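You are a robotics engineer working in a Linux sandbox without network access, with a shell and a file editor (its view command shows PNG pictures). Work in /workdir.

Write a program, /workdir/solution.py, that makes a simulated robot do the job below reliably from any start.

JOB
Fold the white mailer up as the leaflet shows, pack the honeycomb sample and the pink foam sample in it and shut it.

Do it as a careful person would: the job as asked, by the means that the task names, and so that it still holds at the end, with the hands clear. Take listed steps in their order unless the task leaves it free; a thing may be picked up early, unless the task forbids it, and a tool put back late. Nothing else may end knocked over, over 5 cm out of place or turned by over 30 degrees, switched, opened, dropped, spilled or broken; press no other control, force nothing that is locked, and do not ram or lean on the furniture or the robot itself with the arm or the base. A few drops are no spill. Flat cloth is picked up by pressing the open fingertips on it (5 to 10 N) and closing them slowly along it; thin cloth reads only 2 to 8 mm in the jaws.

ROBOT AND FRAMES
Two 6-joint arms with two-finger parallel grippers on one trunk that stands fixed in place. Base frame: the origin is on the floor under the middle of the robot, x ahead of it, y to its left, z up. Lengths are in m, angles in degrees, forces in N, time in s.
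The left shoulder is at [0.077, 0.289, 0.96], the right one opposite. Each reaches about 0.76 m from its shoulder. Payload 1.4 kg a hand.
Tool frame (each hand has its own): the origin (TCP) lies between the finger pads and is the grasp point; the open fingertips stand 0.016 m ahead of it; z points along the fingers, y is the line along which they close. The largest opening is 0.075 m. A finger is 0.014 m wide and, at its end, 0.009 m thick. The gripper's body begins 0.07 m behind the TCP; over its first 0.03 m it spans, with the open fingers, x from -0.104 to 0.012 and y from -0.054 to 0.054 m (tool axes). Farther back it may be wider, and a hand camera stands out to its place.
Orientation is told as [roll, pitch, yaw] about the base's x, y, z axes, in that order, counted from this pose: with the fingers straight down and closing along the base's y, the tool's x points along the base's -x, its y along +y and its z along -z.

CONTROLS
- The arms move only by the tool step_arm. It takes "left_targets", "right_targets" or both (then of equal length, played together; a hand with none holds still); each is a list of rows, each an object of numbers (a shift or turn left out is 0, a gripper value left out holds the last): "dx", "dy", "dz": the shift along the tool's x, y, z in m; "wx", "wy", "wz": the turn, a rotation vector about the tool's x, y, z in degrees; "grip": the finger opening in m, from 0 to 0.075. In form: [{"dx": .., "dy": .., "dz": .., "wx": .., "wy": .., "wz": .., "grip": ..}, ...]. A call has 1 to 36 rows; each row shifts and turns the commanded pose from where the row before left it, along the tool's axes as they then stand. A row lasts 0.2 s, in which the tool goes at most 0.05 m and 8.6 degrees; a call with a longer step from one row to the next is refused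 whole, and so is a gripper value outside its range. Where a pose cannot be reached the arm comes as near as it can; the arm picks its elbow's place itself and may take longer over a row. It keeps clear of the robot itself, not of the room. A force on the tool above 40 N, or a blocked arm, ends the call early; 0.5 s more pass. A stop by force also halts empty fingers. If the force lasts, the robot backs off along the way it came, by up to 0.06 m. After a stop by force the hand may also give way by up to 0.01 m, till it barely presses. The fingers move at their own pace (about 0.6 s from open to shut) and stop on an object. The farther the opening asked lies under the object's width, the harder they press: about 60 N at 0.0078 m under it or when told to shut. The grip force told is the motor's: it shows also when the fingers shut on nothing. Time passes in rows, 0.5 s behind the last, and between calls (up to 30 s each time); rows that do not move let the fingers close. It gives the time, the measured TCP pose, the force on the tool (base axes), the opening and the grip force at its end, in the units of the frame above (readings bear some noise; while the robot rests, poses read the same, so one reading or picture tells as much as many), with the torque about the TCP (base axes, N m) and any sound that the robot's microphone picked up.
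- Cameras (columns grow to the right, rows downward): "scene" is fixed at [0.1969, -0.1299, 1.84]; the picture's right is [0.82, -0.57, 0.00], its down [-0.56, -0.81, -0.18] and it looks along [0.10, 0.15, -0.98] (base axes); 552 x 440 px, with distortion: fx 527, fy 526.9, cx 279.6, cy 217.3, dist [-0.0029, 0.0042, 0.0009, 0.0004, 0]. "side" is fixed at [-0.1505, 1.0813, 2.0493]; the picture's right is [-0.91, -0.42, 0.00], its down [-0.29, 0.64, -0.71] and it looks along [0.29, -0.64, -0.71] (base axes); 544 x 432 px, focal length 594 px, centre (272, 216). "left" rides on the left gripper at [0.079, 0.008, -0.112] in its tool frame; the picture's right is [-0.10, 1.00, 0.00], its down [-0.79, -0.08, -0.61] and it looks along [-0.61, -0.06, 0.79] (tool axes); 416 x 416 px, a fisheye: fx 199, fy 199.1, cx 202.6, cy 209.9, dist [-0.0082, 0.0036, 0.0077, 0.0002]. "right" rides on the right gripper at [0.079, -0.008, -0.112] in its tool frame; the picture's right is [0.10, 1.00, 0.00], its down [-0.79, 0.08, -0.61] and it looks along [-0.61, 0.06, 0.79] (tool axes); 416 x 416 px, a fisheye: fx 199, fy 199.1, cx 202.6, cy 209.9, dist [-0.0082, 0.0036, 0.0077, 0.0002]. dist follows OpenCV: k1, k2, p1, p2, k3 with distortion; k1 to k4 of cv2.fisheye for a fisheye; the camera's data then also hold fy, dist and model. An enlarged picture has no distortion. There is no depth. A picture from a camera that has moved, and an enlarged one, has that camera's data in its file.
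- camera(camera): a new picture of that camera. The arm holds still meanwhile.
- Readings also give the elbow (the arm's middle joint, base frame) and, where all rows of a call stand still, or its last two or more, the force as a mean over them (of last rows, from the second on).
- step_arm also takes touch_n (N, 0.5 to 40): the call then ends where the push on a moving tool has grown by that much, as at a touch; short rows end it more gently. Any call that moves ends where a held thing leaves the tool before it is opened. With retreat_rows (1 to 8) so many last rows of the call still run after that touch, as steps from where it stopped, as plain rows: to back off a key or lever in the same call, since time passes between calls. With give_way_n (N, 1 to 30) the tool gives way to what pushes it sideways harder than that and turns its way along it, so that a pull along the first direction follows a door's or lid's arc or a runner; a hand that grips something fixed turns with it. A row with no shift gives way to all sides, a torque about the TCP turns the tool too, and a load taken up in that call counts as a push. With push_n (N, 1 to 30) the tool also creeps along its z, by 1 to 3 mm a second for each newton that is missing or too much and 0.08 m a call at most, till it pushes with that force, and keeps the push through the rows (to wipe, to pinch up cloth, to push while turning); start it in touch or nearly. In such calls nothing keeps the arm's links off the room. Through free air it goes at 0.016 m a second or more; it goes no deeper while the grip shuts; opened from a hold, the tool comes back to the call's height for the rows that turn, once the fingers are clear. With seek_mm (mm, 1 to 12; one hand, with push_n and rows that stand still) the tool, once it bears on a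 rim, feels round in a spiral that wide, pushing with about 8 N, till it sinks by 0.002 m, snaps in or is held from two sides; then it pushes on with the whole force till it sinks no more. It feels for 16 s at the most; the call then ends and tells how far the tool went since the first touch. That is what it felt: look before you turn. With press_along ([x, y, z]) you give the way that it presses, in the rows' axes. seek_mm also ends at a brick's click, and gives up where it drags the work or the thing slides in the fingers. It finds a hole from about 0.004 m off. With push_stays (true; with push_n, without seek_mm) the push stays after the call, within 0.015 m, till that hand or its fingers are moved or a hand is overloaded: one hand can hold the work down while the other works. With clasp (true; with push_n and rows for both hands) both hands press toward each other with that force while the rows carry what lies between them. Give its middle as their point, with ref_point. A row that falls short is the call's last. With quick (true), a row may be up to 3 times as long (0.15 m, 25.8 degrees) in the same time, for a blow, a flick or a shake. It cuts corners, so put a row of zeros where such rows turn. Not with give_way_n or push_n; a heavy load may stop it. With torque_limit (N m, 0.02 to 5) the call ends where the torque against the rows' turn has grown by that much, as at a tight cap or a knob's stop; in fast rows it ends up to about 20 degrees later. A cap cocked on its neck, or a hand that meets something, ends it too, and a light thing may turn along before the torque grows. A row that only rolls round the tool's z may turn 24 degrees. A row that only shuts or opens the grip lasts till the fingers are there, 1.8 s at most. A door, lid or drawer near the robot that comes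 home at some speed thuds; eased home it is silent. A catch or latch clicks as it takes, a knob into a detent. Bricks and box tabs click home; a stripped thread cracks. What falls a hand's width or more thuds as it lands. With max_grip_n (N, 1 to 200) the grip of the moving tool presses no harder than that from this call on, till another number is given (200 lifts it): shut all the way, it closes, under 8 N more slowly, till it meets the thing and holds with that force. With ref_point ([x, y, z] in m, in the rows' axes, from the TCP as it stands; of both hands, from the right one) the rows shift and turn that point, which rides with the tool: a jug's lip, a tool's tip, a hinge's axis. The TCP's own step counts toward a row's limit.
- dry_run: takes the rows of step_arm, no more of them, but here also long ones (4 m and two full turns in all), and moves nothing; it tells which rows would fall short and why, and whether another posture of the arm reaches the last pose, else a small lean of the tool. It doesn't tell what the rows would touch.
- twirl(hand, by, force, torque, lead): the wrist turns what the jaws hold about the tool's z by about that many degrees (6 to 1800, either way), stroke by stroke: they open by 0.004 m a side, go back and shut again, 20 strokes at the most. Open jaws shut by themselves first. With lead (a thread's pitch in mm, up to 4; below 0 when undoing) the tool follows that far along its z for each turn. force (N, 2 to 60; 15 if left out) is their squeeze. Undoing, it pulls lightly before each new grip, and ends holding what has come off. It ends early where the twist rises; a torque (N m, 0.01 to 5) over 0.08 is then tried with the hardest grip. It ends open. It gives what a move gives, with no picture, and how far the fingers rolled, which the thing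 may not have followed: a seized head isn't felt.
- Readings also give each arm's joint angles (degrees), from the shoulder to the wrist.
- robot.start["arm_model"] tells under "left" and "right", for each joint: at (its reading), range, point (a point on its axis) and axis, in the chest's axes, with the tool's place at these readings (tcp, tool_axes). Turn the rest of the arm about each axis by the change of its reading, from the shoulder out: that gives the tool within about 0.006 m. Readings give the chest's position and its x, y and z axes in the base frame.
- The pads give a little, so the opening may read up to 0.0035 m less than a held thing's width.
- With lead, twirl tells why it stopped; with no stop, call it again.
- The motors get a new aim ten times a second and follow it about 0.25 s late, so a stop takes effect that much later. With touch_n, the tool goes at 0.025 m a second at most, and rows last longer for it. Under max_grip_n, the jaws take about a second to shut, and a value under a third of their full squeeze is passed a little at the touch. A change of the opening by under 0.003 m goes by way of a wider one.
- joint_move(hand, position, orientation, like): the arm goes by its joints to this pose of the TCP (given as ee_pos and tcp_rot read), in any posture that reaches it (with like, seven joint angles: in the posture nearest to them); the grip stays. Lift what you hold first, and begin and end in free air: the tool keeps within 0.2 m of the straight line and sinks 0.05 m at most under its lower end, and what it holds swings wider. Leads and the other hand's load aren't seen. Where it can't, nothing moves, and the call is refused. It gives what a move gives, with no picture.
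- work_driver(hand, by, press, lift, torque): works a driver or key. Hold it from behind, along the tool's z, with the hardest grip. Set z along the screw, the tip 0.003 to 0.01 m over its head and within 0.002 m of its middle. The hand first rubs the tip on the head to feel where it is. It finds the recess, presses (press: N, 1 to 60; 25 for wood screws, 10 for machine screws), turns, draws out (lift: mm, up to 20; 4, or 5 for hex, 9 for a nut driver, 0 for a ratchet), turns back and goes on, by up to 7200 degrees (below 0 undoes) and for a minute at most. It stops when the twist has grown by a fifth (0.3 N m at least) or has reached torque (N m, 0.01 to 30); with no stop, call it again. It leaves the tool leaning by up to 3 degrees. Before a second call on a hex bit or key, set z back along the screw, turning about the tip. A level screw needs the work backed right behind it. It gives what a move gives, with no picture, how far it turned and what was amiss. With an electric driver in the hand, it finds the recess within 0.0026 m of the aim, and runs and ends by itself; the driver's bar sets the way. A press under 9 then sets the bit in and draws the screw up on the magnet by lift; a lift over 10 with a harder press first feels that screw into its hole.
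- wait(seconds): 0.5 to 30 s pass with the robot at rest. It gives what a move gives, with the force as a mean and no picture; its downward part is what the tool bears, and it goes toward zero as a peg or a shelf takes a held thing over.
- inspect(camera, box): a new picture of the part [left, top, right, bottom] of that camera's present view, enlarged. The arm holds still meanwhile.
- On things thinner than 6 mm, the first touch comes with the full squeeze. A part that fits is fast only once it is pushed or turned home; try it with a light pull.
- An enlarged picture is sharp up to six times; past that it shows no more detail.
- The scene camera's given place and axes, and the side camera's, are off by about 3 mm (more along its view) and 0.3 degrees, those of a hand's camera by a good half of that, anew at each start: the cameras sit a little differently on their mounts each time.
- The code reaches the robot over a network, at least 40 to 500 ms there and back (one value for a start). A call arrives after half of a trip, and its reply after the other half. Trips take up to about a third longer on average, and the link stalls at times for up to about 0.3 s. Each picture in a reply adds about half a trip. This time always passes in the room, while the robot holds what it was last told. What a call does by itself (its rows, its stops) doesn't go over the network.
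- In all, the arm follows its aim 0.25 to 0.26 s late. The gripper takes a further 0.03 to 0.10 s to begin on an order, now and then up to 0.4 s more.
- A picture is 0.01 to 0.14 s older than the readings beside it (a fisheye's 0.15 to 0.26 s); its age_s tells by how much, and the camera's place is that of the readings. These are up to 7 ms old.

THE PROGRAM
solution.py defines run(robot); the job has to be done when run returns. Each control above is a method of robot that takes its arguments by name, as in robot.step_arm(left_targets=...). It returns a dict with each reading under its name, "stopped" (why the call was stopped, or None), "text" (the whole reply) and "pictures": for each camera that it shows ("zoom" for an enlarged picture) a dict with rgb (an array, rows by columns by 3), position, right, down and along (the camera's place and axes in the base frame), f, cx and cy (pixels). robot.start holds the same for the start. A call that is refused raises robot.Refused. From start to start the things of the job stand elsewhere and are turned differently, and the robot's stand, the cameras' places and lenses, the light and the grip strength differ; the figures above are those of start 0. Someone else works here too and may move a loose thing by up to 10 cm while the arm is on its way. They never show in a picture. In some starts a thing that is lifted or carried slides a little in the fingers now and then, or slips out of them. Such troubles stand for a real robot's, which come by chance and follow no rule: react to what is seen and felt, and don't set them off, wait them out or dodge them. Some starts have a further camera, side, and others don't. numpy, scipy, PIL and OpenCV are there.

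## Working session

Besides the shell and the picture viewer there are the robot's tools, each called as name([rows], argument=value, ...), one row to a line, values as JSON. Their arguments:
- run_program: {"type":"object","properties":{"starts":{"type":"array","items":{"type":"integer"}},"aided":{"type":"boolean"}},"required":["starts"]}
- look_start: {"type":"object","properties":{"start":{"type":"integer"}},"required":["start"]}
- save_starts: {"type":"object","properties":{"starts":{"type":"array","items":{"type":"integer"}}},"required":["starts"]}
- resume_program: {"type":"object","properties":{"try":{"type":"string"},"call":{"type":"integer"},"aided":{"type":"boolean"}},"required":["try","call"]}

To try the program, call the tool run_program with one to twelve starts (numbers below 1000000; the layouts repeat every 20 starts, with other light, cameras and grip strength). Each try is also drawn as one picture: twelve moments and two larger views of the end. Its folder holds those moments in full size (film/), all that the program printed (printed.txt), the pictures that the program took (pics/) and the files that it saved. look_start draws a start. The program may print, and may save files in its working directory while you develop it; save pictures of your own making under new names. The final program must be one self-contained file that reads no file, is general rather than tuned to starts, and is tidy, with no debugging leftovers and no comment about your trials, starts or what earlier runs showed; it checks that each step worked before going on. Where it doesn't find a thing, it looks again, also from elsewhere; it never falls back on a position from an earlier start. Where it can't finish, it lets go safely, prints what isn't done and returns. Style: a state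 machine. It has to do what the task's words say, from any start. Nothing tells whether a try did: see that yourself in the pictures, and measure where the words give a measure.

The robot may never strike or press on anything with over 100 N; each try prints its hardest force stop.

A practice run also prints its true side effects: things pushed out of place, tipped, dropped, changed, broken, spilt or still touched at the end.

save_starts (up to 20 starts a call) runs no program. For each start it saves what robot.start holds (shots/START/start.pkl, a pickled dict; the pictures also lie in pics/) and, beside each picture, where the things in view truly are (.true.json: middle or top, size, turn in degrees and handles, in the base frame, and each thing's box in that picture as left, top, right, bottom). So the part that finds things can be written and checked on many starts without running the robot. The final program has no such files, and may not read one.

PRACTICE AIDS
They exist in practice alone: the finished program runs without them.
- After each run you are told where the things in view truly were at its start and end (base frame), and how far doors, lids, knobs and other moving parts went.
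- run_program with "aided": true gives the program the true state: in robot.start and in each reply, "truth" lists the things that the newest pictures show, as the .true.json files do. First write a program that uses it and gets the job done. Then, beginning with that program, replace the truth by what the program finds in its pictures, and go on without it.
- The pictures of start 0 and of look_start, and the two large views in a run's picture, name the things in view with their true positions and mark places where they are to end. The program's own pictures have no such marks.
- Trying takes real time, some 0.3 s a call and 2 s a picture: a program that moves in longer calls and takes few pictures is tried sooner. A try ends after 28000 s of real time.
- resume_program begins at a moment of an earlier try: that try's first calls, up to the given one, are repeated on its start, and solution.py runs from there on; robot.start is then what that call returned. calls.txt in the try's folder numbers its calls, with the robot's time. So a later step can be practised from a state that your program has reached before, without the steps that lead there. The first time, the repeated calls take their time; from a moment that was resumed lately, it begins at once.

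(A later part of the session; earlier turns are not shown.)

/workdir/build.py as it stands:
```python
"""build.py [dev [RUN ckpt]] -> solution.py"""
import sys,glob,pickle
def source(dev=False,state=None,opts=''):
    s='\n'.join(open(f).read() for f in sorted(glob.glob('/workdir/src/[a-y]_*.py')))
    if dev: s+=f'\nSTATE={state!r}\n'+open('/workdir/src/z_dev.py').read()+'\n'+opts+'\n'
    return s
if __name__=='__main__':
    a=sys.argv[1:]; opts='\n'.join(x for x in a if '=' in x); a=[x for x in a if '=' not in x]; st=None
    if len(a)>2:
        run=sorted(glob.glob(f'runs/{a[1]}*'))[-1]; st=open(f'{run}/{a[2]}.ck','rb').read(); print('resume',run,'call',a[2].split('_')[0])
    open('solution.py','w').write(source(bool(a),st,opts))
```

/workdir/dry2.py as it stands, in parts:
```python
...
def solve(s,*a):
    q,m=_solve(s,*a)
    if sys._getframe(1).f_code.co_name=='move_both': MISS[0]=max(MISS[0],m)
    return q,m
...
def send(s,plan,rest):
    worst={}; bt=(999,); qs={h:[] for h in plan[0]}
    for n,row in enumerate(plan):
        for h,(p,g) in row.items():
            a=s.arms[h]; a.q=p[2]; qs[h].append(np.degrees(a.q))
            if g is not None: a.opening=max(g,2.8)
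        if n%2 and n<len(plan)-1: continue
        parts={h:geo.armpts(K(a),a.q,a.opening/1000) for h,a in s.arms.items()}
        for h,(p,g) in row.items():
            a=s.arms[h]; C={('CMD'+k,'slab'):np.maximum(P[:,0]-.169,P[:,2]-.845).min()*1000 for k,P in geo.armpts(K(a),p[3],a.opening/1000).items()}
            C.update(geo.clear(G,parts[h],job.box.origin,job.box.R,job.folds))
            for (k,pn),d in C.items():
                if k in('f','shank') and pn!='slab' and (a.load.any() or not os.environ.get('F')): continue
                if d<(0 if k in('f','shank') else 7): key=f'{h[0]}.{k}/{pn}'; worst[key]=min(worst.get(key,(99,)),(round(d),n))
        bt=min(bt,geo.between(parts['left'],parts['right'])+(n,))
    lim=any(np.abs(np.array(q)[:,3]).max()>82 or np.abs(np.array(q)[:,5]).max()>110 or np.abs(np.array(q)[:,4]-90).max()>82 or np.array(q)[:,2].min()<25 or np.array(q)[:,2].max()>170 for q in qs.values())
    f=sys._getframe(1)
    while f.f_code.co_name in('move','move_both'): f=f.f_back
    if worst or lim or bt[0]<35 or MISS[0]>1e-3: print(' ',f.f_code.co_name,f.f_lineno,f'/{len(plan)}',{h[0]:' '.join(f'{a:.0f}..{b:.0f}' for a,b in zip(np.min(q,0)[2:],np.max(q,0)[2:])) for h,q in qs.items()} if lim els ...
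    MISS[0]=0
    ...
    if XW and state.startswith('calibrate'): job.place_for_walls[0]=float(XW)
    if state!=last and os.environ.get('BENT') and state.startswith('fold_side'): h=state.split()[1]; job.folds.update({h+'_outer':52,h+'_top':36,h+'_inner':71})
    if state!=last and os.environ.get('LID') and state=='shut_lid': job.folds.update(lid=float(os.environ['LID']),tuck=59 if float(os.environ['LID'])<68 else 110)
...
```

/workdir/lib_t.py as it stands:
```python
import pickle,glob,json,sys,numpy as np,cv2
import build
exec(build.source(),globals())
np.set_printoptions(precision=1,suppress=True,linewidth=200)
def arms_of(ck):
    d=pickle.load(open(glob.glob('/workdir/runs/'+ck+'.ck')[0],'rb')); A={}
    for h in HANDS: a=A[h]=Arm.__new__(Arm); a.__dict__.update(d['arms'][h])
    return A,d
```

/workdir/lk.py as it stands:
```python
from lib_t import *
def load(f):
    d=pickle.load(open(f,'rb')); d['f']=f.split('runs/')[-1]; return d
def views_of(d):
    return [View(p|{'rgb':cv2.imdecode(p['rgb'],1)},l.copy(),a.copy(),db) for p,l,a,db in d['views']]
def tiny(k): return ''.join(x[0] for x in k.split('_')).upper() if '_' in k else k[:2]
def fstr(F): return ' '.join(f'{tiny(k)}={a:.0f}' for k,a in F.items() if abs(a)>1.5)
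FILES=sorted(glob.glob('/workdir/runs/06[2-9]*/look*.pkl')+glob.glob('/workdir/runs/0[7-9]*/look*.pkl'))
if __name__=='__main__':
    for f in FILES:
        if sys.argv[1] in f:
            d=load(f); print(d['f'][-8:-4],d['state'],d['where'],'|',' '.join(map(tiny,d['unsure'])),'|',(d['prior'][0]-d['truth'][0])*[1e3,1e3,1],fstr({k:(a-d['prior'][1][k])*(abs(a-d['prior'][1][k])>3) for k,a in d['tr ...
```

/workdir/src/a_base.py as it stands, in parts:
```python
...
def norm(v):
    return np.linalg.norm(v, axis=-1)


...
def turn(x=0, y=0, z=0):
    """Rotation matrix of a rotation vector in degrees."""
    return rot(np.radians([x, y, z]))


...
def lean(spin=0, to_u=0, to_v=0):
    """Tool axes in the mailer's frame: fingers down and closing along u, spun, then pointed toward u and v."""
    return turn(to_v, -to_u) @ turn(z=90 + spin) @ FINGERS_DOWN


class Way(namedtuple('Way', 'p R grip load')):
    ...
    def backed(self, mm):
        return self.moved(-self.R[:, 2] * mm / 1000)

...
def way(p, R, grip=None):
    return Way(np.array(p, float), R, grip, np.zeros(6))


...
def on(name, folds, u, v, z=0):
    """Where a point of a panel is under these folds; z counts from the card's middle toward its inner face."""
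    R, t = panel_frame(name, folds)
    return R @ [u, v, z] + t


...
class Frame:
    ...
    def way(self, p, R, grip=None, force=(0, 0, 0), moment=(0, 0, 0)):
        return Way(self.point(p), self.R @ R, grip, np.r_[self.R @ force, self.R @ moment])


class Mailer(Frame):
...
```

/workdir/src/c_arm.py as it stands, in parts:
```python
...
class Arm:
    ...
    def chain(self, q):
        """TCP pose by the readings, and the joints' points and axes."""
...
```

```bash
cd /workdir && ALL=1 W=230 ./lg '064_start2' 'fold_side left' 'zzz' | grep -v "search\|meet_edge" | sed -E 's/ (RBE|RFE)=[0-9-]+//g' | head -64 | cut -c1-170
```

```text
===== 218 fold_side left t=608
219 hold_for_sid r[162 110 157] e[-1 3 4] r1 f0 g54.7/0 LBE=82 LFE=87 fr=86 ba=70 | [-0.1 -0.7] -0.1
220 hold_for_sid r[70 89 93] e[0 2 -5] r0 f0 g54.7/0 LBE=82 LFE=87 fr=86 ba=70 | [0. -0.8] -0.0
221 hold_for_sid r[70 90 93] e[0 3 -5] r0 f0 g2.1/60 LBE=82 LFE=87 fr=86 ba=70 | [0.1 -2.5] -0.3
222 hold_for_sid r[74 55 98] e[4 4 -7] r1 f4 g2.1/60 LBE=82 LFE=87 fr=86 ba=88 li=2 | [0.5 2.8] -1.0
223 hold_for_sid r[74 55 97] e[4 3 -8] r1 f9 g2.1/60 LBE=82 LFE=87 fr=86 ba=88 li=2 | [0.5 3.2] -1.1
   track 0.024 0.6
  ERR [ 0.7 -0.  -0.1] 
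227 LOOK [389.5 187.6 -86.5] fr=85 ba=88 li=3 LFE=87 LBE=82 RO=2
238 lift_by_edge l[-103 -27 116] e[0 -4 -5] r1 f3 g0.0/42 LI=7 LT=7 LO=86 LBE=89 LFE=89 fr=86 ba=89 | [0.4 -0.4] 0.4
239 lift_by_edge l[-197 -22 78] e[1 2 0] r0 f0 g0.0/41 LO=42 LBE=89 LFE=87 fr=86 ba=89 | [0. -0.8] 0.3
240 lift_side_fl l[-219 -23 85] e[1 1 -1] r0 f0 g0.0/41 LO=42 LBE=89 LFE=87 fr=86 ba=89 | [0.1 -0.9] 0.2
   track 0.024 0.48
  ERR [ 0.3 -0.  -0. ] LT=3 LBE=-6
244 LOOK [388.8 187.5 -86.3] fr=85 ba=90 LFE=87 LBE=83 LO=40 LT=4 RT=-2
245 roll_inner_w l[-116 -10 88] e[-2 0 -4] r1 f0 g0.0/41 LI=2 LT=2 LO=84 LBE=89 LFE=88 fr=86 ba=90 | [-0.2 -0.3] 0.0
246 roll_inner_w l[-92 -9 50] e[3 1 -1] r1 f4 g42.5/1 LI=22 LT=98 LO=90 LBE=90 LFE=90 fr=86 ba=90 | [-0.1 -0.7] -0.2
247 waited LI=22 LT=99 LO=90 LBE=90 LFE=90 fr=86 ba=90 | [-0.4 -1. ] 0.0
248 fold_side l[-85 -3 28] e[6 9 4] r2 f2 g34.3/0 LI=45 LT=99 LO=90 LBE=90 LFE=90 fr=86 ba=90 | [-0.6 -1. ] -0.1
249 latch l[-85 -2 27] e[10 9 3] r3 f0 g34.3/0 LI=45 LT=99 LO=90 LBE=90 LFE=90 fr=86 ba=90 | [-0.6 -1. ] -0.1
   ! 250 ['stopped in row 6 (left hand): the held thing left the tool; the commanded pose is now the measured one']
253 latch l[-95 -3 29] e[1 8 5] r2 f0 g8.7/21 LI=111 LT=69 LO=90 LBE=90 LFE=90 fr=86 ba=90 | [-0.3 -1.3] 0.4
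254 latch l[-95 -3 29] e[0 8 7] r2 f5 g8.7/21 LI=111 LT=69 LO=90 LBE=90 LFE=90 fr=86 ba=90 | [-0.3 -1.5] 0.3
255 latch l[-95 -3 29] e[0 9 9] r2 f9 g8.7/21 LI=110 LT=70 LO=90 LBE=90 LFE=90 fr=86 ba=90 | [-0.2 -1.5] -0.1
256 latch l[-95 -3 28] e[0 9 10] r2 f13 g8.9/22 LI=103 LT=77 LO=90 LBE=90 LFE=90 fr=86 ba=90 | [-0. -1.5] -0.2
   ! 257 ['heard: click']
257 latch l[-95 -3 26] e[0 9 11] r2 f15 g9.0/23 LI=94 LT=87 LO=90 LBE=90 LFE=89 fr=86 ba=90 | [-0. -1.3] -0.1
258 latch l[-96 -2 27] e[-1 10 7] r2 f3 g9.0/23 LI=93 LT=88 LO=90 LBE=89 LFE=89 fr=86 ba=90 | [0. -1.] -0.1
259 latch l[-96 -7 25] e[-1 5 5] r1 f0 g22.1/0 LI=92 LT=87 LO=90 LBE=89 LFE=89 fr=86 ba=90 | [0.1 -1.1] -0.1
260 latch l[-96 -9 24] e[-1 3 0] r0 f0 g22.1/0 LI=92 LT=87 LO=90 LBE=89 LFE=89 fr=86 ba=90 | [0.1 -1.3] -0.2
261 let_go l[-96 -10 24] e[-1 2 0] r0 f0 g39.8/0 LI=92 LT=87 LO=90 LBE=89 LFE=89 fr=86 ba=90 | [-0.1 -1.2] -0.1
262 let_go l[-95 -42 87] e[0 2 1] r0 f0 g39.8/0 LI=92 LT=87 LO=90 LBE=89 LFE=89 fr=86 ba=90 | [-0.1 -1.3] -0.2
263 home l[-232 -10 132] e[-2 0 2] r0 f0 g0.2/46 LI=92 LT=87 LO=90 LBE=89 LFE=89 fr=86 ba=90 | [-0. -1.2] -0.0
264 let_go r[71 50 99] e[3 1 -6] r1 f0 g50.1/0 LI=92 LT=87 LO=90 LBE=89 LFE=89 fr=86 ba=90 | [-0.2 -1.1] 0.1
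265 let_go r[161 54 161] e[0 3 -2] r0 f0 g50.1/0 LI=92 LT=87 LO=90 LBE=89 LFE=89 fr=86 ba=90 | [-0.2 -1.1] 0.1
266 home r[229 -9 129] e[-1 1 -1] r0 f0 g0.0/46 LI=92 LT=87 LO=90 LBE=89 LFE=89 fr=86 ba=90 | [-0. -1.1] 0.1
   track 0.024 0.74
  ERR [ 0.5 -0.1 -0. ] LI=-30 LT=-35 LBE=-8
270 LOOK [388.2 187.3 -86.2] fr=86 ba=89 li=2 LFE=86 LBE=82 LO=89 LT=52 LI=63 RI=2
===== 270 fold_side left t=726
273 hold_for_sid r[161 53 163] e[-2 1 0] r0 f0 g55.3/0 LI=92 LT=87 LO=90 LBE=89 LFE=89 fr=86 ba=90 | [-0.3 -0.5] 0.0
274 hold_for_sid r[71 54 104] e[1 2 -1] r0 f0 g55.3/0 LI=92 LT=87 LO=90 LBE=89 LFE=89 fr=86 ba=90 | [-0.4 -0.5] 0.0
275 hold_for_sid r[70 56 105] e[0 4 0] r0 f0 g2.2/60 LI=92 LT=87 LO=90 LBE=89 LFE=89 fr=86 ba=90 | [-1.6 3.1] -0.3
276 hold_for_sid r[71 55 104] e[1 3 -1] r0 f4 g2.2/60 LI=92 LT=87 LO=90 LBE=89 LFE=89 fr=86 ba=90 | [-1.4 3.2] -0.4
277 hold_for_sid r[72 54 101] e[2 3 -3] r1 f9 g2.2/60 LI=92 LT=87 LO=90 LBE=89 LFE=89 fr=86 ba=90 | [-1.5 3.2] -0.4
   track 0.024 0.53
  ERR [ 0.3 -0.4 -0.1] LI=-29 LT=-35 LBE=-8 LFE=-3
281 LOOK [391.6 188.6 -86.7] fr=86 ba=89 li=2 LFE=86 LBE=81 LO=88 LT=52 LI=63
291 lift_by_edge l[-81 -34 24] e[-1 -4 -5] r1 f4 g0.2/46 LI=92 LT=87 LO=90 LBE=89 LFE=89 fr=84 ba=90 li=5 ba=5 | [-5.6 -10. ] -0.7
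292 lift_by_edge l[-97 -33 54] e[36 -3 -1] r8 f0 g0.2/46 LI=92 LT=87 LO=90 LBE=89 LFE=89 fr=84 ba=90 li=13 RW=-3 ba=14 | [-22.8 -18.1] -4.1
293 lift_side_fl l[-109 -40 53] e[47 -10 -2] r11 f0 g0.2/46 LI=92 LT=87 LO=90 LBE=89 LFE=89 fr=84 ba=90 li=5 RW=-4 ba=6 | [-36.5 -19.1] -3.5
   track 0.024 0.29
   track 0.15 0.31
  ERR [ 8.3  3.  -0.3] LI=-82 LT=-80 LBE=-8 LFE=-3 fr=3 li=-3 ba=-6
298 LOOK [378.7 227.3 -90.8] fr=87 ba=87 li=2 tu=2 LFE=86 LBE=81 LO=89 LT=7 LI=10 LW=2 RI=2 RW=-5
299 roll_inner_w l[-118 -10 89] e[-4 0 -3] r1 f0 g0.2/46 LI=92 LT=87 LO=90 LBE=89 LFE=89 fr=84 ba=90 li=3 ba=4 | [32. 2.9] 3.7
300 roll_inner_w l[-88 -19 63] e[7 -9 11] r3 f4 g42.5/0 LI=91 LT=88 LO=90 LBE=90 LFE=91 fr=84 ba=87 li=3 | [32.3 5.7] 2.7
301 waited LI=91 LT=88 LO=90 LBE=90 LFE=91 fr=84 ba=87 li=3 | [32.4 6.2] 2.6
   ! 302 ['stopped in row 6 (left hand): the force on the tool passed its limit at 46 N (the readings are from after the stop); the commanded pose is now the m
302 fold_side l[-83 -18 64] e[8 -7 40] r3 f2 g34.3/0 LI=90 LT=90 LO=90 LBE=90 LFE=91 fr=84 ba=87 li=2 | [32.3 6.3] 2.5
TROUBLE stopped in row 6 (left hand): the force on the tool passed its limit at 46 N (the readings are from after the stop); the commanded pose is now the measured one
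307 back_off l[-87 -47 130] e[0 2 0] r0 f0 g59.3/0 LI=90 LT=90 LO=90 LBE=89 LFE=89 fr=84 ba=87 | [33.2 6.3] 3.2
308 back_off l[-232 -50 221] e[-2 -1 2] r0 f0 g59.3/0 LI=90 LT=90 LO=90 LBE=89 LFE=89 fr=84 ba=87 | [33. 6.2] 3.0
309 home l[-234 -9 132] e[-4 1 2] r0 f0 g0.2/46 LI=90 LT=90 LO=90 LBE=89 LFE=89 fr=84 ba=87 | [33. 6.2] 3.0
```

```bash
cd /workdir && ALL=1 W=230 ./lg '064_start2' 'fold_side left' 'zzz' | grep "LOOK\|ERR\|track\|TROUBLE\|=====" | sed -n '17,60p' | cut -c1-150; echo; ALL=1 W=230 ./lg '064_start19' 'fold_side left' 'fold_side right' | grep -v "search\|meet_edge" | sed -E 's/ (RBE|RFE)=[0-9-]+//g' | sed -n '1,200p' | grep -B12 -A12 -m1 "force on the tool" | cut -c1-170
```

```text
  ERR [ 8.3  3.  -0.3] LI=-82 LT=-80 LBE=-8 LFE=-3 fr=3 li=-3 ba=-6
298 LOOK [378.7 227.3 -90.8] fr=87 ba=87 li=2 tu=2 LFE=86 LBE=81 LO=89 LT=7 LI=10 LW=2 RFE=86 RBE=84 RI=2 RW=-5
TROUBLE stopped in row 6 (left hand): the force on the tool passed its limit at 46 N (the readings are from after the stop); the commanded pose is now
   track 0.024 0.68
  ERR [0.1 0.2 0. ] LI=-27 LT=-38 LBE=-9 LFE=-3
317 LOOK [384.4 194.2 -87.7] fr=84 ba=86 li=3 LFE=86 LBE=80 LO=89 LT=52 LI=63 RFE=85 RBE=85 RI=2
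===== 317 fold_side left t=852
   track 0.024 0.51
  ERR [-0.5 -1.2  0.1] LI=-27 LT=-38 LBE=-11 LFE=-4
328 LOOK [384.2 193.4 -88. ] fr=84 ba=86 li=4 LFE=86 LBE=79 LO=88 LT=51 LI=63 RFE=85 RBE=85 RO=2
   track 0.024 0.28
   track 0.15 0.3
  ERR [ 9.   2.3 -0.4] LI=-48 LT=-56 LBE=-9 LFE=-4 fr=4 ba=-3 li=-4 ba=-8
346 LOOK [371.9 230.9 -92.3] fr=88 ba=84 li=5 tu=2 LFE=86 LBE=80 LO=89 LT=34 LI=42 LW=2 RFE=86 RBE=84 RW=-5
TROUBLE the front wall is not in the jaws
   track 0.024 0.63
  ERR [-0.5  0.5  0.2] LI=-24 LT=-35 LBE=-11 LFE=-6
391 LOOK [360.7 239.2 -91.7] fr=91 ba=83 li=3 LFE=84 LBE=79 LO=89 LT=54 LI=66 RFE=85 RBE=85 RI=2
===== 391 fold_side left t=1022
   track 0.024 0.53
  ERR [-0.3  0.7  0.2] LI=-24 LT=-35 LBE=-12 LFE=-7
404 LOOK [377.6 191.4 -84.3] fr=91 ba=82 li=4 tu=2 LFE=83 LBE=77 LO=89 LT=54 LI=66 RFE=85 RBE=85 RI=2
   track 0.024 0.74
  ERR [-0.5  0.3  0.2] LI=-24 LT=-35 LBE=-13 LFE=-8
411 LOOK [378.  191.1 -84.6] fr=91 ba=82 li=4 LFE=82 LBE=76 LO=89 LT=54 LI=66 RFE=85 RBE=85 RI=2
   track 0.024 0.53
  ERR [-0.5 -0.5  0.1] LI=-24 LT=-35 LBE=-13 LFE=-8
420 LOOK [374.6 188.6 -84.9] fr=91 ba=84 li=7 LFE=82 LBE=76 LO=89 LT=54 LI=66 RFE=85 RBE=85 RO=2 RT=-2 RW=2
   track 0.024 0.11
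   track 0.15 -0.11
TROUBLE the mailer is not to be seen
   track 0.024 0.62
  ERR [-0.3  0.3  0.1] LI=-25 LT=-39 LBE=-12 LFE=-8
451 LOOK [359.4 215.7 -86.1] fr=90 ba=88 li=6 LFE=82 LBE=77 LO=88 LT=52 LI=63 RFE=85 RBE=85 RO=2 RT=-2 RI=2
===== 451 fold_side left t=1156
   track 0.024 0.5
  ERR [-0.5  0.4  0.2] LI=-25 LT=-39 LBE=-13 LFE=-9
463 LOOK [377.6 191.7 -84.8] fr=90 ba=86 li=6 LFE=81 LBE=76 LO=90 LT=53 LI=63 RFE=85 RBE=85 RT=-2 RI=2
   track 0.024 0.76
  ERR [-0.5 -0.   0.2] LI=-25 LT=-38 LBE=-13 LFE=-9
470 LOOK [378.1 191.3 -85.1] fr=90 ba=86 li=5 LFE=81 LBE=77 LO=89 LT=53 LI=63 RFE=85 RBE=85 RT=-2 RI=2
   track 0.024 0.53
  ERR [-0.7 -0.6  0.2] LI=-25 LT=-38 LBE=-13 LFE=-9
479 LOOK [377.2 191.  -85. ] fr=91 ba=86 li=5 LFE=81 LBE=77 LO=89 LT=53 LI=63 RFE=85 RBE=85 RO=3 RT=-2 RI=2 RW=2

===== 215 fold_side left t=540
216 hold_for_sid r[161 117 154] e[-2 5 3] r2 f0 g54.9/0 fr=86 ba=68 LFE=86 LBE=84 | [-0.5 -0.3] -0.0
217 hold_for_sid r[85 66 49] e[15 -24 -48] r8 f0 g54.9/0 fr=86 ba=68 LFE=86 LBE=84 | [-11.7 -5.6] 1.8
   ! 218 ['stopped in row 1 (right hand): the force on the tool passed its limit at 40 N (the readings are from after the stop); the commanded pose is now the 
218 hold_for_sid r[89 58 36] e[19 -32 -62] r12 f0 g39.0/0 fr=86 ba=69 LFE=86 LBE=84 | [-15.5 -9.3] 0.6
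TROUBLE stopped in row 1 (right hand): the force on the tool passed its limit at 40 N (the readings are from after the stop); the commanded pose is now the measured one
222 back_off l[-261 -12 197] e[-1 2 0] r1 f0 g0.0/37 fr=86 ba=69 LFE=86 LBE=84 | [-15.8 -9.5] 0.7
223 home l[-230 -11 129] e[0 0 -1] r0 f0 g0.0/38 fr=86 ba=69 LFE=86 LBE=84 | [-15.9 -9.4] 0.7
   ! 224 ['stopped in row 10 (right hand): the force on the tool passed its limit at 40 N (the readings are from after the stop); the commanded pose is now the
224 back_off r[154 48 53] e[9 -29 -27] r9 f0 g63.9/0 fr=86 ba=69 LFE=86 LBE=84 | [-15.8 -9.4] 0.7
228 back_off l[-239 -11 149] e[0 1 -1] r0 f0 g0.0/38 fr=86 ba=69 LFE=86 LBE=84 | [-15.9 -9.4] 0.7
229 home l[-228 -13 129] e[2 -3 -1] r1 f0 g0.0/38 fr=86 ba=69 LFE=86 LBE=84 | [-15.8 -9.4] 0.7
230 back_off r[167 61 57] e[-3 9 -7] r3 f0 g72.7/0 fr=86 ba=69 LFE=86 LBE=84 | [-15.8 -9.4] 0.7
231 back_off r[229 61 228] e[-1 8 8] r2 f0 g72.7/0 fr=86 ba=69 LFE=86 LBE=84 | [-15.9 -9.5] 0.6
232 home r[232 -13 128] e[2 -3 -2] r1 f0 g0.0/40 fr=86 ba=69 LFE=86 LBE=84 | [-15.8 -9.4] 0.7
233 recover l[-230 -8 176] e[0 3 1] r0 f0 g0.0/38 r[230 -8 176] e[0 2 1] r0 f0 g0.0/40 fr=86 ba=69 LFE=86 LBE=84 | [-15.8 -9.4] 0.7
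```

```bash
cd /workdir && ls runs/064_start19/film; sed -n '214,226p' runs/064_start19/calls.txt; python - <<'EOF'
import cv2,numpy as np,glob
from lk import *
fs=sorted(glob.glob('runs/064_start19/look*.pkl')); print([f[-8:-4] for f in fs])
d=load([f for f in fs if 232<int(f[-8:-4])<260][1]); V=views_of(d); print(d['f'],d['where'])
a=cv2.imread('shots/19/pics/000_scene.png')[...,::-1]
ims=[cv2.resize(x,(int(x.shape[1]*520/x.shape[0]),520)) for x in (a,V[0].picture['rgb'],V[2].picture['rgb'])]
cv2.imwrite('v/a.png',np.hstack(ims)[...,::-1])
EOF
ALL=1 W=230 ./lg '064_start19' 'fold_side left' 'fold_side right' | grep "hold_for" | cut -c1-100;ALL=1 W=230 ./lg '063_start19' 'fold_side left' 'fold_side right' | head -5 | cut -c1-100
```

```text
00_0s.png
01_42s.png
02_89s.png
03_143s.png
04_219s.png
05_349s.png
06_488s.png
07_753s.png
08_858s.png
09_964s.png
10_1200s.png
11_1346s.png
214 539.3 s joint_move
215 540.1 s joint_move
216 543.8 s step_arm
217 546.5 s step_arm
218 547.4 s step_arm
219 548.1 s joint_move
220 549.0 s joint_move
221 551.0 s step_arm
222 553.6 s step_arm
223 555.5 s step_arm
224 558.0 s step_arm
225 558.8 s joint_move
226 559.6 s joint_move
['0043', '0087', '0104', '0114', '0137', '0145', '0157', '0170', '0186', '0197', '0213', '0237', '0248', '0264', '0290', '0300', '0314', '0346', '0360', '0367', '0396', '0429', '0441', '0459', '0470', '0502', '0513', '0548', '0560', '0608']
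064_start19/look0248.pkl hold_for_side
216 hold_for_sid r[161 117 154] e[-2 5 3] r2 f0 g54.9/0 fr=86 ba=68 LFE=86 LBE=84 RFE=86 RBE=84 | [-
217 hold_for_sid r[85 66 49] e[15 -24 -48] r8 f0 g54.9/0 fr=86 ba=68 LFE=86 LBE=84 RFE=86 RBE=84 | [
218 hold_for_sid r[89 58 36] e[19 -32 -62] r12 f0 g39.0/0 fr=86 ba=69 LFE=86 LBE=84 RFE=86 RBE=85 | 
240 hold_for_sid r[161 110 155] e[-2 1 3] r1 f0 g54.7/0 fr=86 ba=69 LFE=86 LBE=84 RFE=86 RBE=84 | [-
241 hold_for_sid r[70 89 95] e[0 1 -3] r0 f0 g54.7/0 fr=86 ba=69 LFE=86 LBE=84 RFE=86 RBE=84 | [-0.5
242 hold_for_sid r[71 88 79] e[1 -1 -19] r1 f0 g2.3/55 fr=86 ba=70 LFE=86 LBE=84 RFE=86 RBE=84 | [-1
243 hold_for_sid r[85 41 72] e[15 -11 -33] r7 f4 g2.3/55 fr=86 ba=74 LFE=86 LBE=84 RFE=86 RBE=84 ba=
244 hold_for_sid r[79 50 83] e[9 -1 -22] r4 f9 g2.3/55 fr=86 ba=89 LFE=86 LBE=84 RFE=86 RBE=84 ba=2 
===== 224 fold_side left t=492
225 fold_side r[159 120 151] e[-4 6 1] r2 f0 g55.0/0 fr=83 ba=66 LFE=85 LBE=85 RFE=88 RBE=83 | [0. 0
226 fold_side r[71 89 91] e[1 -3 -5] r1 f0 g55.0/0 fr=83 ba=66 LFE=85 LBE=85 RFE=88 RBE=83 | [0.1 0.
227 fold_side r[74 84 76] e[3 -7 -20] r2 f0 g2.2/55 fr=83 ba=68 LFE=85 LBE=85 RFE=88 RBE=83 | [-2.8 
228 fold_side r[85 39 71] e[15 -12 -33] r7 f4 g2.2/56 fr=83 ba=68 LFE=85 LBE=85 RFE=88 RBE=83 ba=25 
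```

View /workdir/v/a.png

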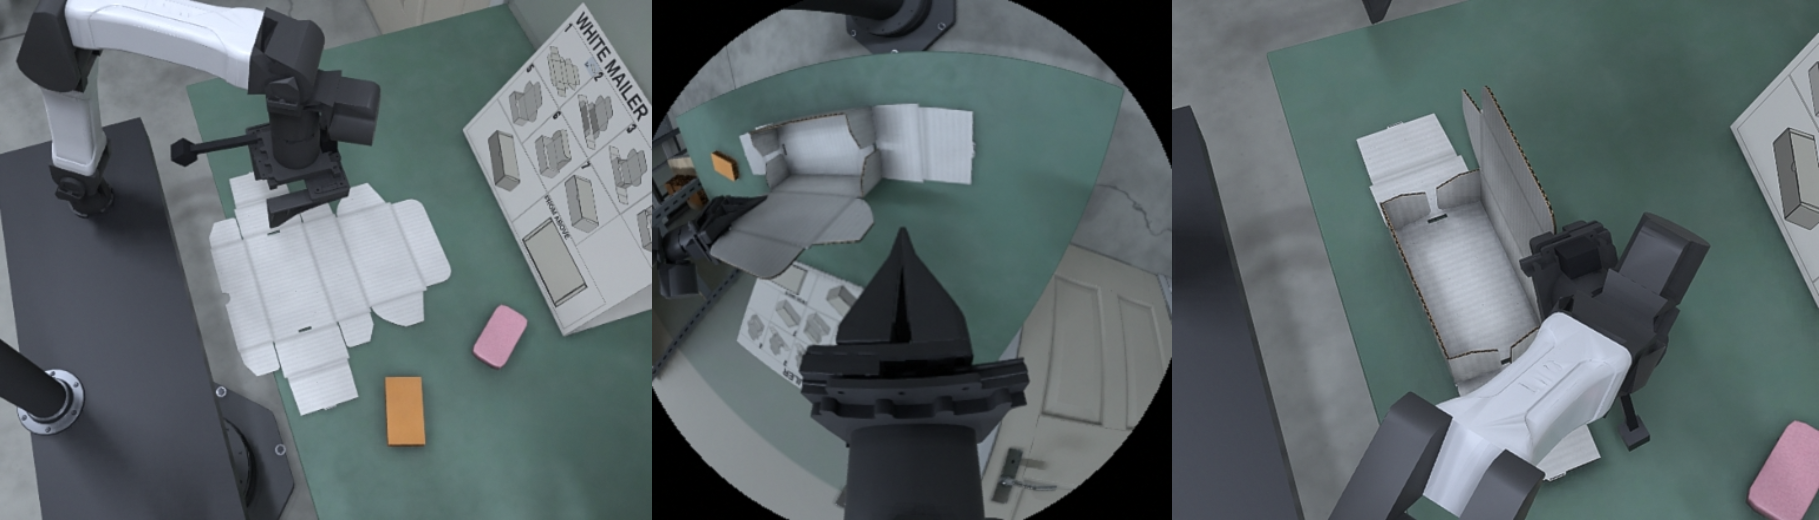

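```bash
cd /workdir && cat > /tmp/q.py <<'EOF'
from lib_t import *
for s in (0,1,2,3,4,6,8,9,12,13,19):
    f=sorted(glob.glob(f'runs/064_start{s}/*_fold_ears_right.ck'),key=lambda f:int(f.split('/')[-1].split('_')[0]))[-1]
    A,d=arms_of(f[5:-3]); a=A['right']; box=Mailer(*d['box'])
    out=[]
    for ang in (box.folds['back'],90):
        w=box.way(on('lid', {'back': ang}, 70, 155), turn(x=ang - 90) @ lean(90, -58, 0))
        q,m=a.solve(w.p,w.R); out.append(np.degrees(q).round())
    L=[l for l in open(f'runs/064_start{s}/log.txt') if 'hold_for_sid r' in l][1:5]
    print(s,a.points[0].round(3).tolist(),(box.pose*[1e3,1e3,1]).round(),*out,[l.split(' e')[1].split(']')[0] for l in L])
print(np.degrees(a.limits))
q=a.q.copy()
for j3 in (10,15,20,25,30,35,40,50):
    q[2]=np.radians(j3); P=a.chain(q)[2]; print(j3,round(norm(P[3]-P[1])*1000,1),end='; ')
EOF
OMP_NUM_THREADS=1 PYTHONPATH=.:$PYTHONPATH python /tmp/q.py
```

```text
0 [0.06, -0.3, 0.919] [384. 189. -85.] [ 30.  77.  25.  51.  31. -35.] [ 35.  47.  82.  11.  43. -41.] ['[-3 0 -1', '[-4 2 2', '[0 0 2', '[0 -1 0']
1 [0.06, -0.3, 0.919] [383. 187. -86.] [ 31.  77.  25.  52.  31. -37.] [ 36.  46.  84.  10.  43. -43.] ['[-3 -1 0', '[-3 -1 0', '[2 -3 -2', '[3 -4 -4']
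2 [0.06, -0.3, 0.919] [386. 188. -85.] [ 33.  76.  25.  51.  30. -36.] [ 38.  46.  82.   9.  41. -40.] ['[0 2 -5', '[0 3 -5', '[4 4 -7', '[4 3 -8']
3 [0.06, -0.3, 0.919] [382. 189. -86.] [ 34.  76.  25.  48.  31. -37.] [ 39.  45.  84.   4.  44. -41.] ['[5 -8 -23', '[5 -12 -26', '[19 -16 -42', '[23 -14 -43']
4 [0.06, -0.3, 0.919] [385. 188. -85.] [ 32.  77.  25.  48.  30. -29.] [ 37.  47.  81.  10.  42. -37.] ['[-2 3 -2', '[-3 3 -1', '[-1 3 0', '[1 2 -3']
6 [0.06, -0.3, 0.919] [386. 189. -85.] [ 32.  77.  25.  52.  31. -36.] [ 37.  47.  81.  13.  43. -43.] ['[0 -1 1', '[0 0 1', '[1 -2 -1', '[2 -2 -3']
8 [0.06, -0.3, 0.919] [387. 188. -86.] [ 32.  77.  25.  50.  33. -32.] [ 37.  46.  83.  10.  45. -39.] ['[-2 -1 -1', '[-3 0 0', '[2 -2 -1', '[2 -3 -3']
9 [0.06, -0.3, 0.919] [380. 192. -85.] [ 31.  77.  25.  52.  31. -37.] [ 36.  46.  82.  11.  43. -42.] ['[-3 3 7', '[-3 4 3', '[2 -2 1', '[3 -3 0']
12 [0.06, -0.3, 0.919] [384. 190. -85.] [ 32.  77.  25.  52.  31. -34.] [ 36.  47.  81.  12.  42. -39.] ['[-1 1 0', '[-1 0 0', '[3 -1 -1', '[3 -1 -3']
13 [0.06, -0.3, 0.919] [389. 189. -86.] [ 30.  77.  25.  56.  33. -38.] [ 35.  48.  80.  15.  43. -41.] ['[-3 2 2', '[-3 3 2', '[1 0 9', '[4 -4 -1']
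19 [0.06, -0.3, 0.919] [382. 190. -85.] [ 33.  77.  25.  48.  32. -35.] [ 38.  46.  82.   7.  44. -41.] ['[15 -24 -48', '[19 -32 -62', '[-2 1 3', '[0 1 -3']
[[-148.  -88.    2.  -88.    2. -118.]
 [ 173.  118.  175.   88.  178.  118.]]
10 516.0; 15 516.2; 20 515.5; 25 513.8; 30 511.1; 35 507.4; 40 502.8; 50 490.7; 
```

```bash
cd /workdir && sed -i 's/np.array(q)\[:,2\].min()<25/np.array(q)[:,2].min()<45/' dry2.py && sed -i "s/    if state!=last and os.environ.get('BENT')/    if state=='fold_side left' and state!=last: job.folds['back']=66\n    if state!=last and os.environ.get('BENT')/" dry2.py && export OMP_NUM_THREADS=1; python dry2.py 19 2>&1 | grep "{" | cut -c1-150; cat > /tmp/q.py <<'EOF'
from lib_t import *
for s in (3,19):
    f=sorted(glob.glob(f'runs/064_start{s}/*_fold_ears_right.ck'),key=lambda f:int(f.split('/')[-1].split('_')[0]))[-1]
    A,d=arms_of(f[5:-3]); a=A['right']; box=Mailer((.385,.195,-85))
    for ln,share in ((58,1),(66,1),(74,1),(58,.6),(66,.7),(70,.7)):
      out=[]
      for ang,bk in ((65,110),(65,0),(90,0)):
        w=box.way(on('lid', {'back': ang}, 70, 155), turn(x=(ang - 90)*share) @ lean(90, -ln, 0)).backed(bk)
        q,m=a.solve(w.p,w.R); out.append(np.degrees(q).round()[2:])
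      print(s,ln,share,*out)
EOF
PYTHONPATH=.:$PYTHONPATH python /tmp/q.py
```

```text
  survey 1256 /2 {'r': '96..100 83..83 90..90 -34..-31'}   
  fold_front 1377 /12 {'l': '72..137 13..85 42..61 -73..-53'} l.body/front=-1@0 l.cam/front=-1@0 l.cam/left_front_ear=-1@2 l.cam/base=6@4  MISS 1
  fold_front 1380 /15 {'l': '72..147 -1..85 42..67 -73..-50'} l.cam/base=6@8 l.cam/front=-1@12 l.cam/left_front_ear=-1@10 l.body/front=-1@12  
  fold_back 1402 /20 {'l': '40..107 51..82 67..96 -23..62'}   
  hold_for_side 1083 /10 {'r': '25..90 40..71 29..65 -47..18'}   MISS 5
  hold_for_side 1084 /8 {'r': '25..25 51..66 29..32 -46..-34'}   MISS 2
  hold_for_side 1085 /2 {'r': '25..25 51..51 32..32 -34..-34'}   MISS 2
  hold_for_side 1086 /10 {'r': '25..83 10..51 32..44 -40..-34'}   MISS 2
  carry 1193 /12 {'r': '42..102 47..68 81..90 -16..23'}   
3 58 1 [ 25.  60.  28. -46.] [ 25.  43.  31. -33.] [ 80.   7.  43. -42.]
3 66 1 [ 25.  61.  21. -50.] [ 36.  31.  25. -28.] [ 88.  -9.  37. -36.]
3 74 1 [ 57.  30.  15. -40.] [ 60.  -3.  22. -13.] [ 94. -28.  32. -28.]
3 58 0.6 [ 25.  65.  31. -57.] [ 30.  42.  35. -41.] [ 80.   7.  43. -42.]
3 66 0.7 [ 47.  47.  23. -53.] [ 50.  20.  28. -32.] [ 88.  -9.  37. -36.]
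3 70 0.7 [ 58.  34.  20. -48.] [ 59.   6.  26. -26.] [ 91. -18.  35. -33.]
19 58 1 [ 25.  61.  28. -45.] [ 25.  44.  31. -32.] [ 80.   8.  44. -41.]
19 66 1 [ 25.  62.  22. -49.] [ 35.  33.  26. -28.] [ 88.  -8.  38. -36.]
19 74 1 [ 57.  32.  15. -39.] [ 60.  -1.  22. -13.] [ 94. -26.  32. -27.]
19 58 0.6 [ 25.  66.  31. -55.] [ 29.  44.  35. -40.] [ 80.   8.  44. -41.]
19 66 0.7 [ 46.  48.  24. -51.] [ 50.  21.  29. -31.] [ 88.  -8.  38. -36.]
19 70 0.7 [ 58.  35.  20. -47.] [ 59.   8.  26. -25.] [ 91. -17.  35. -32.]
```

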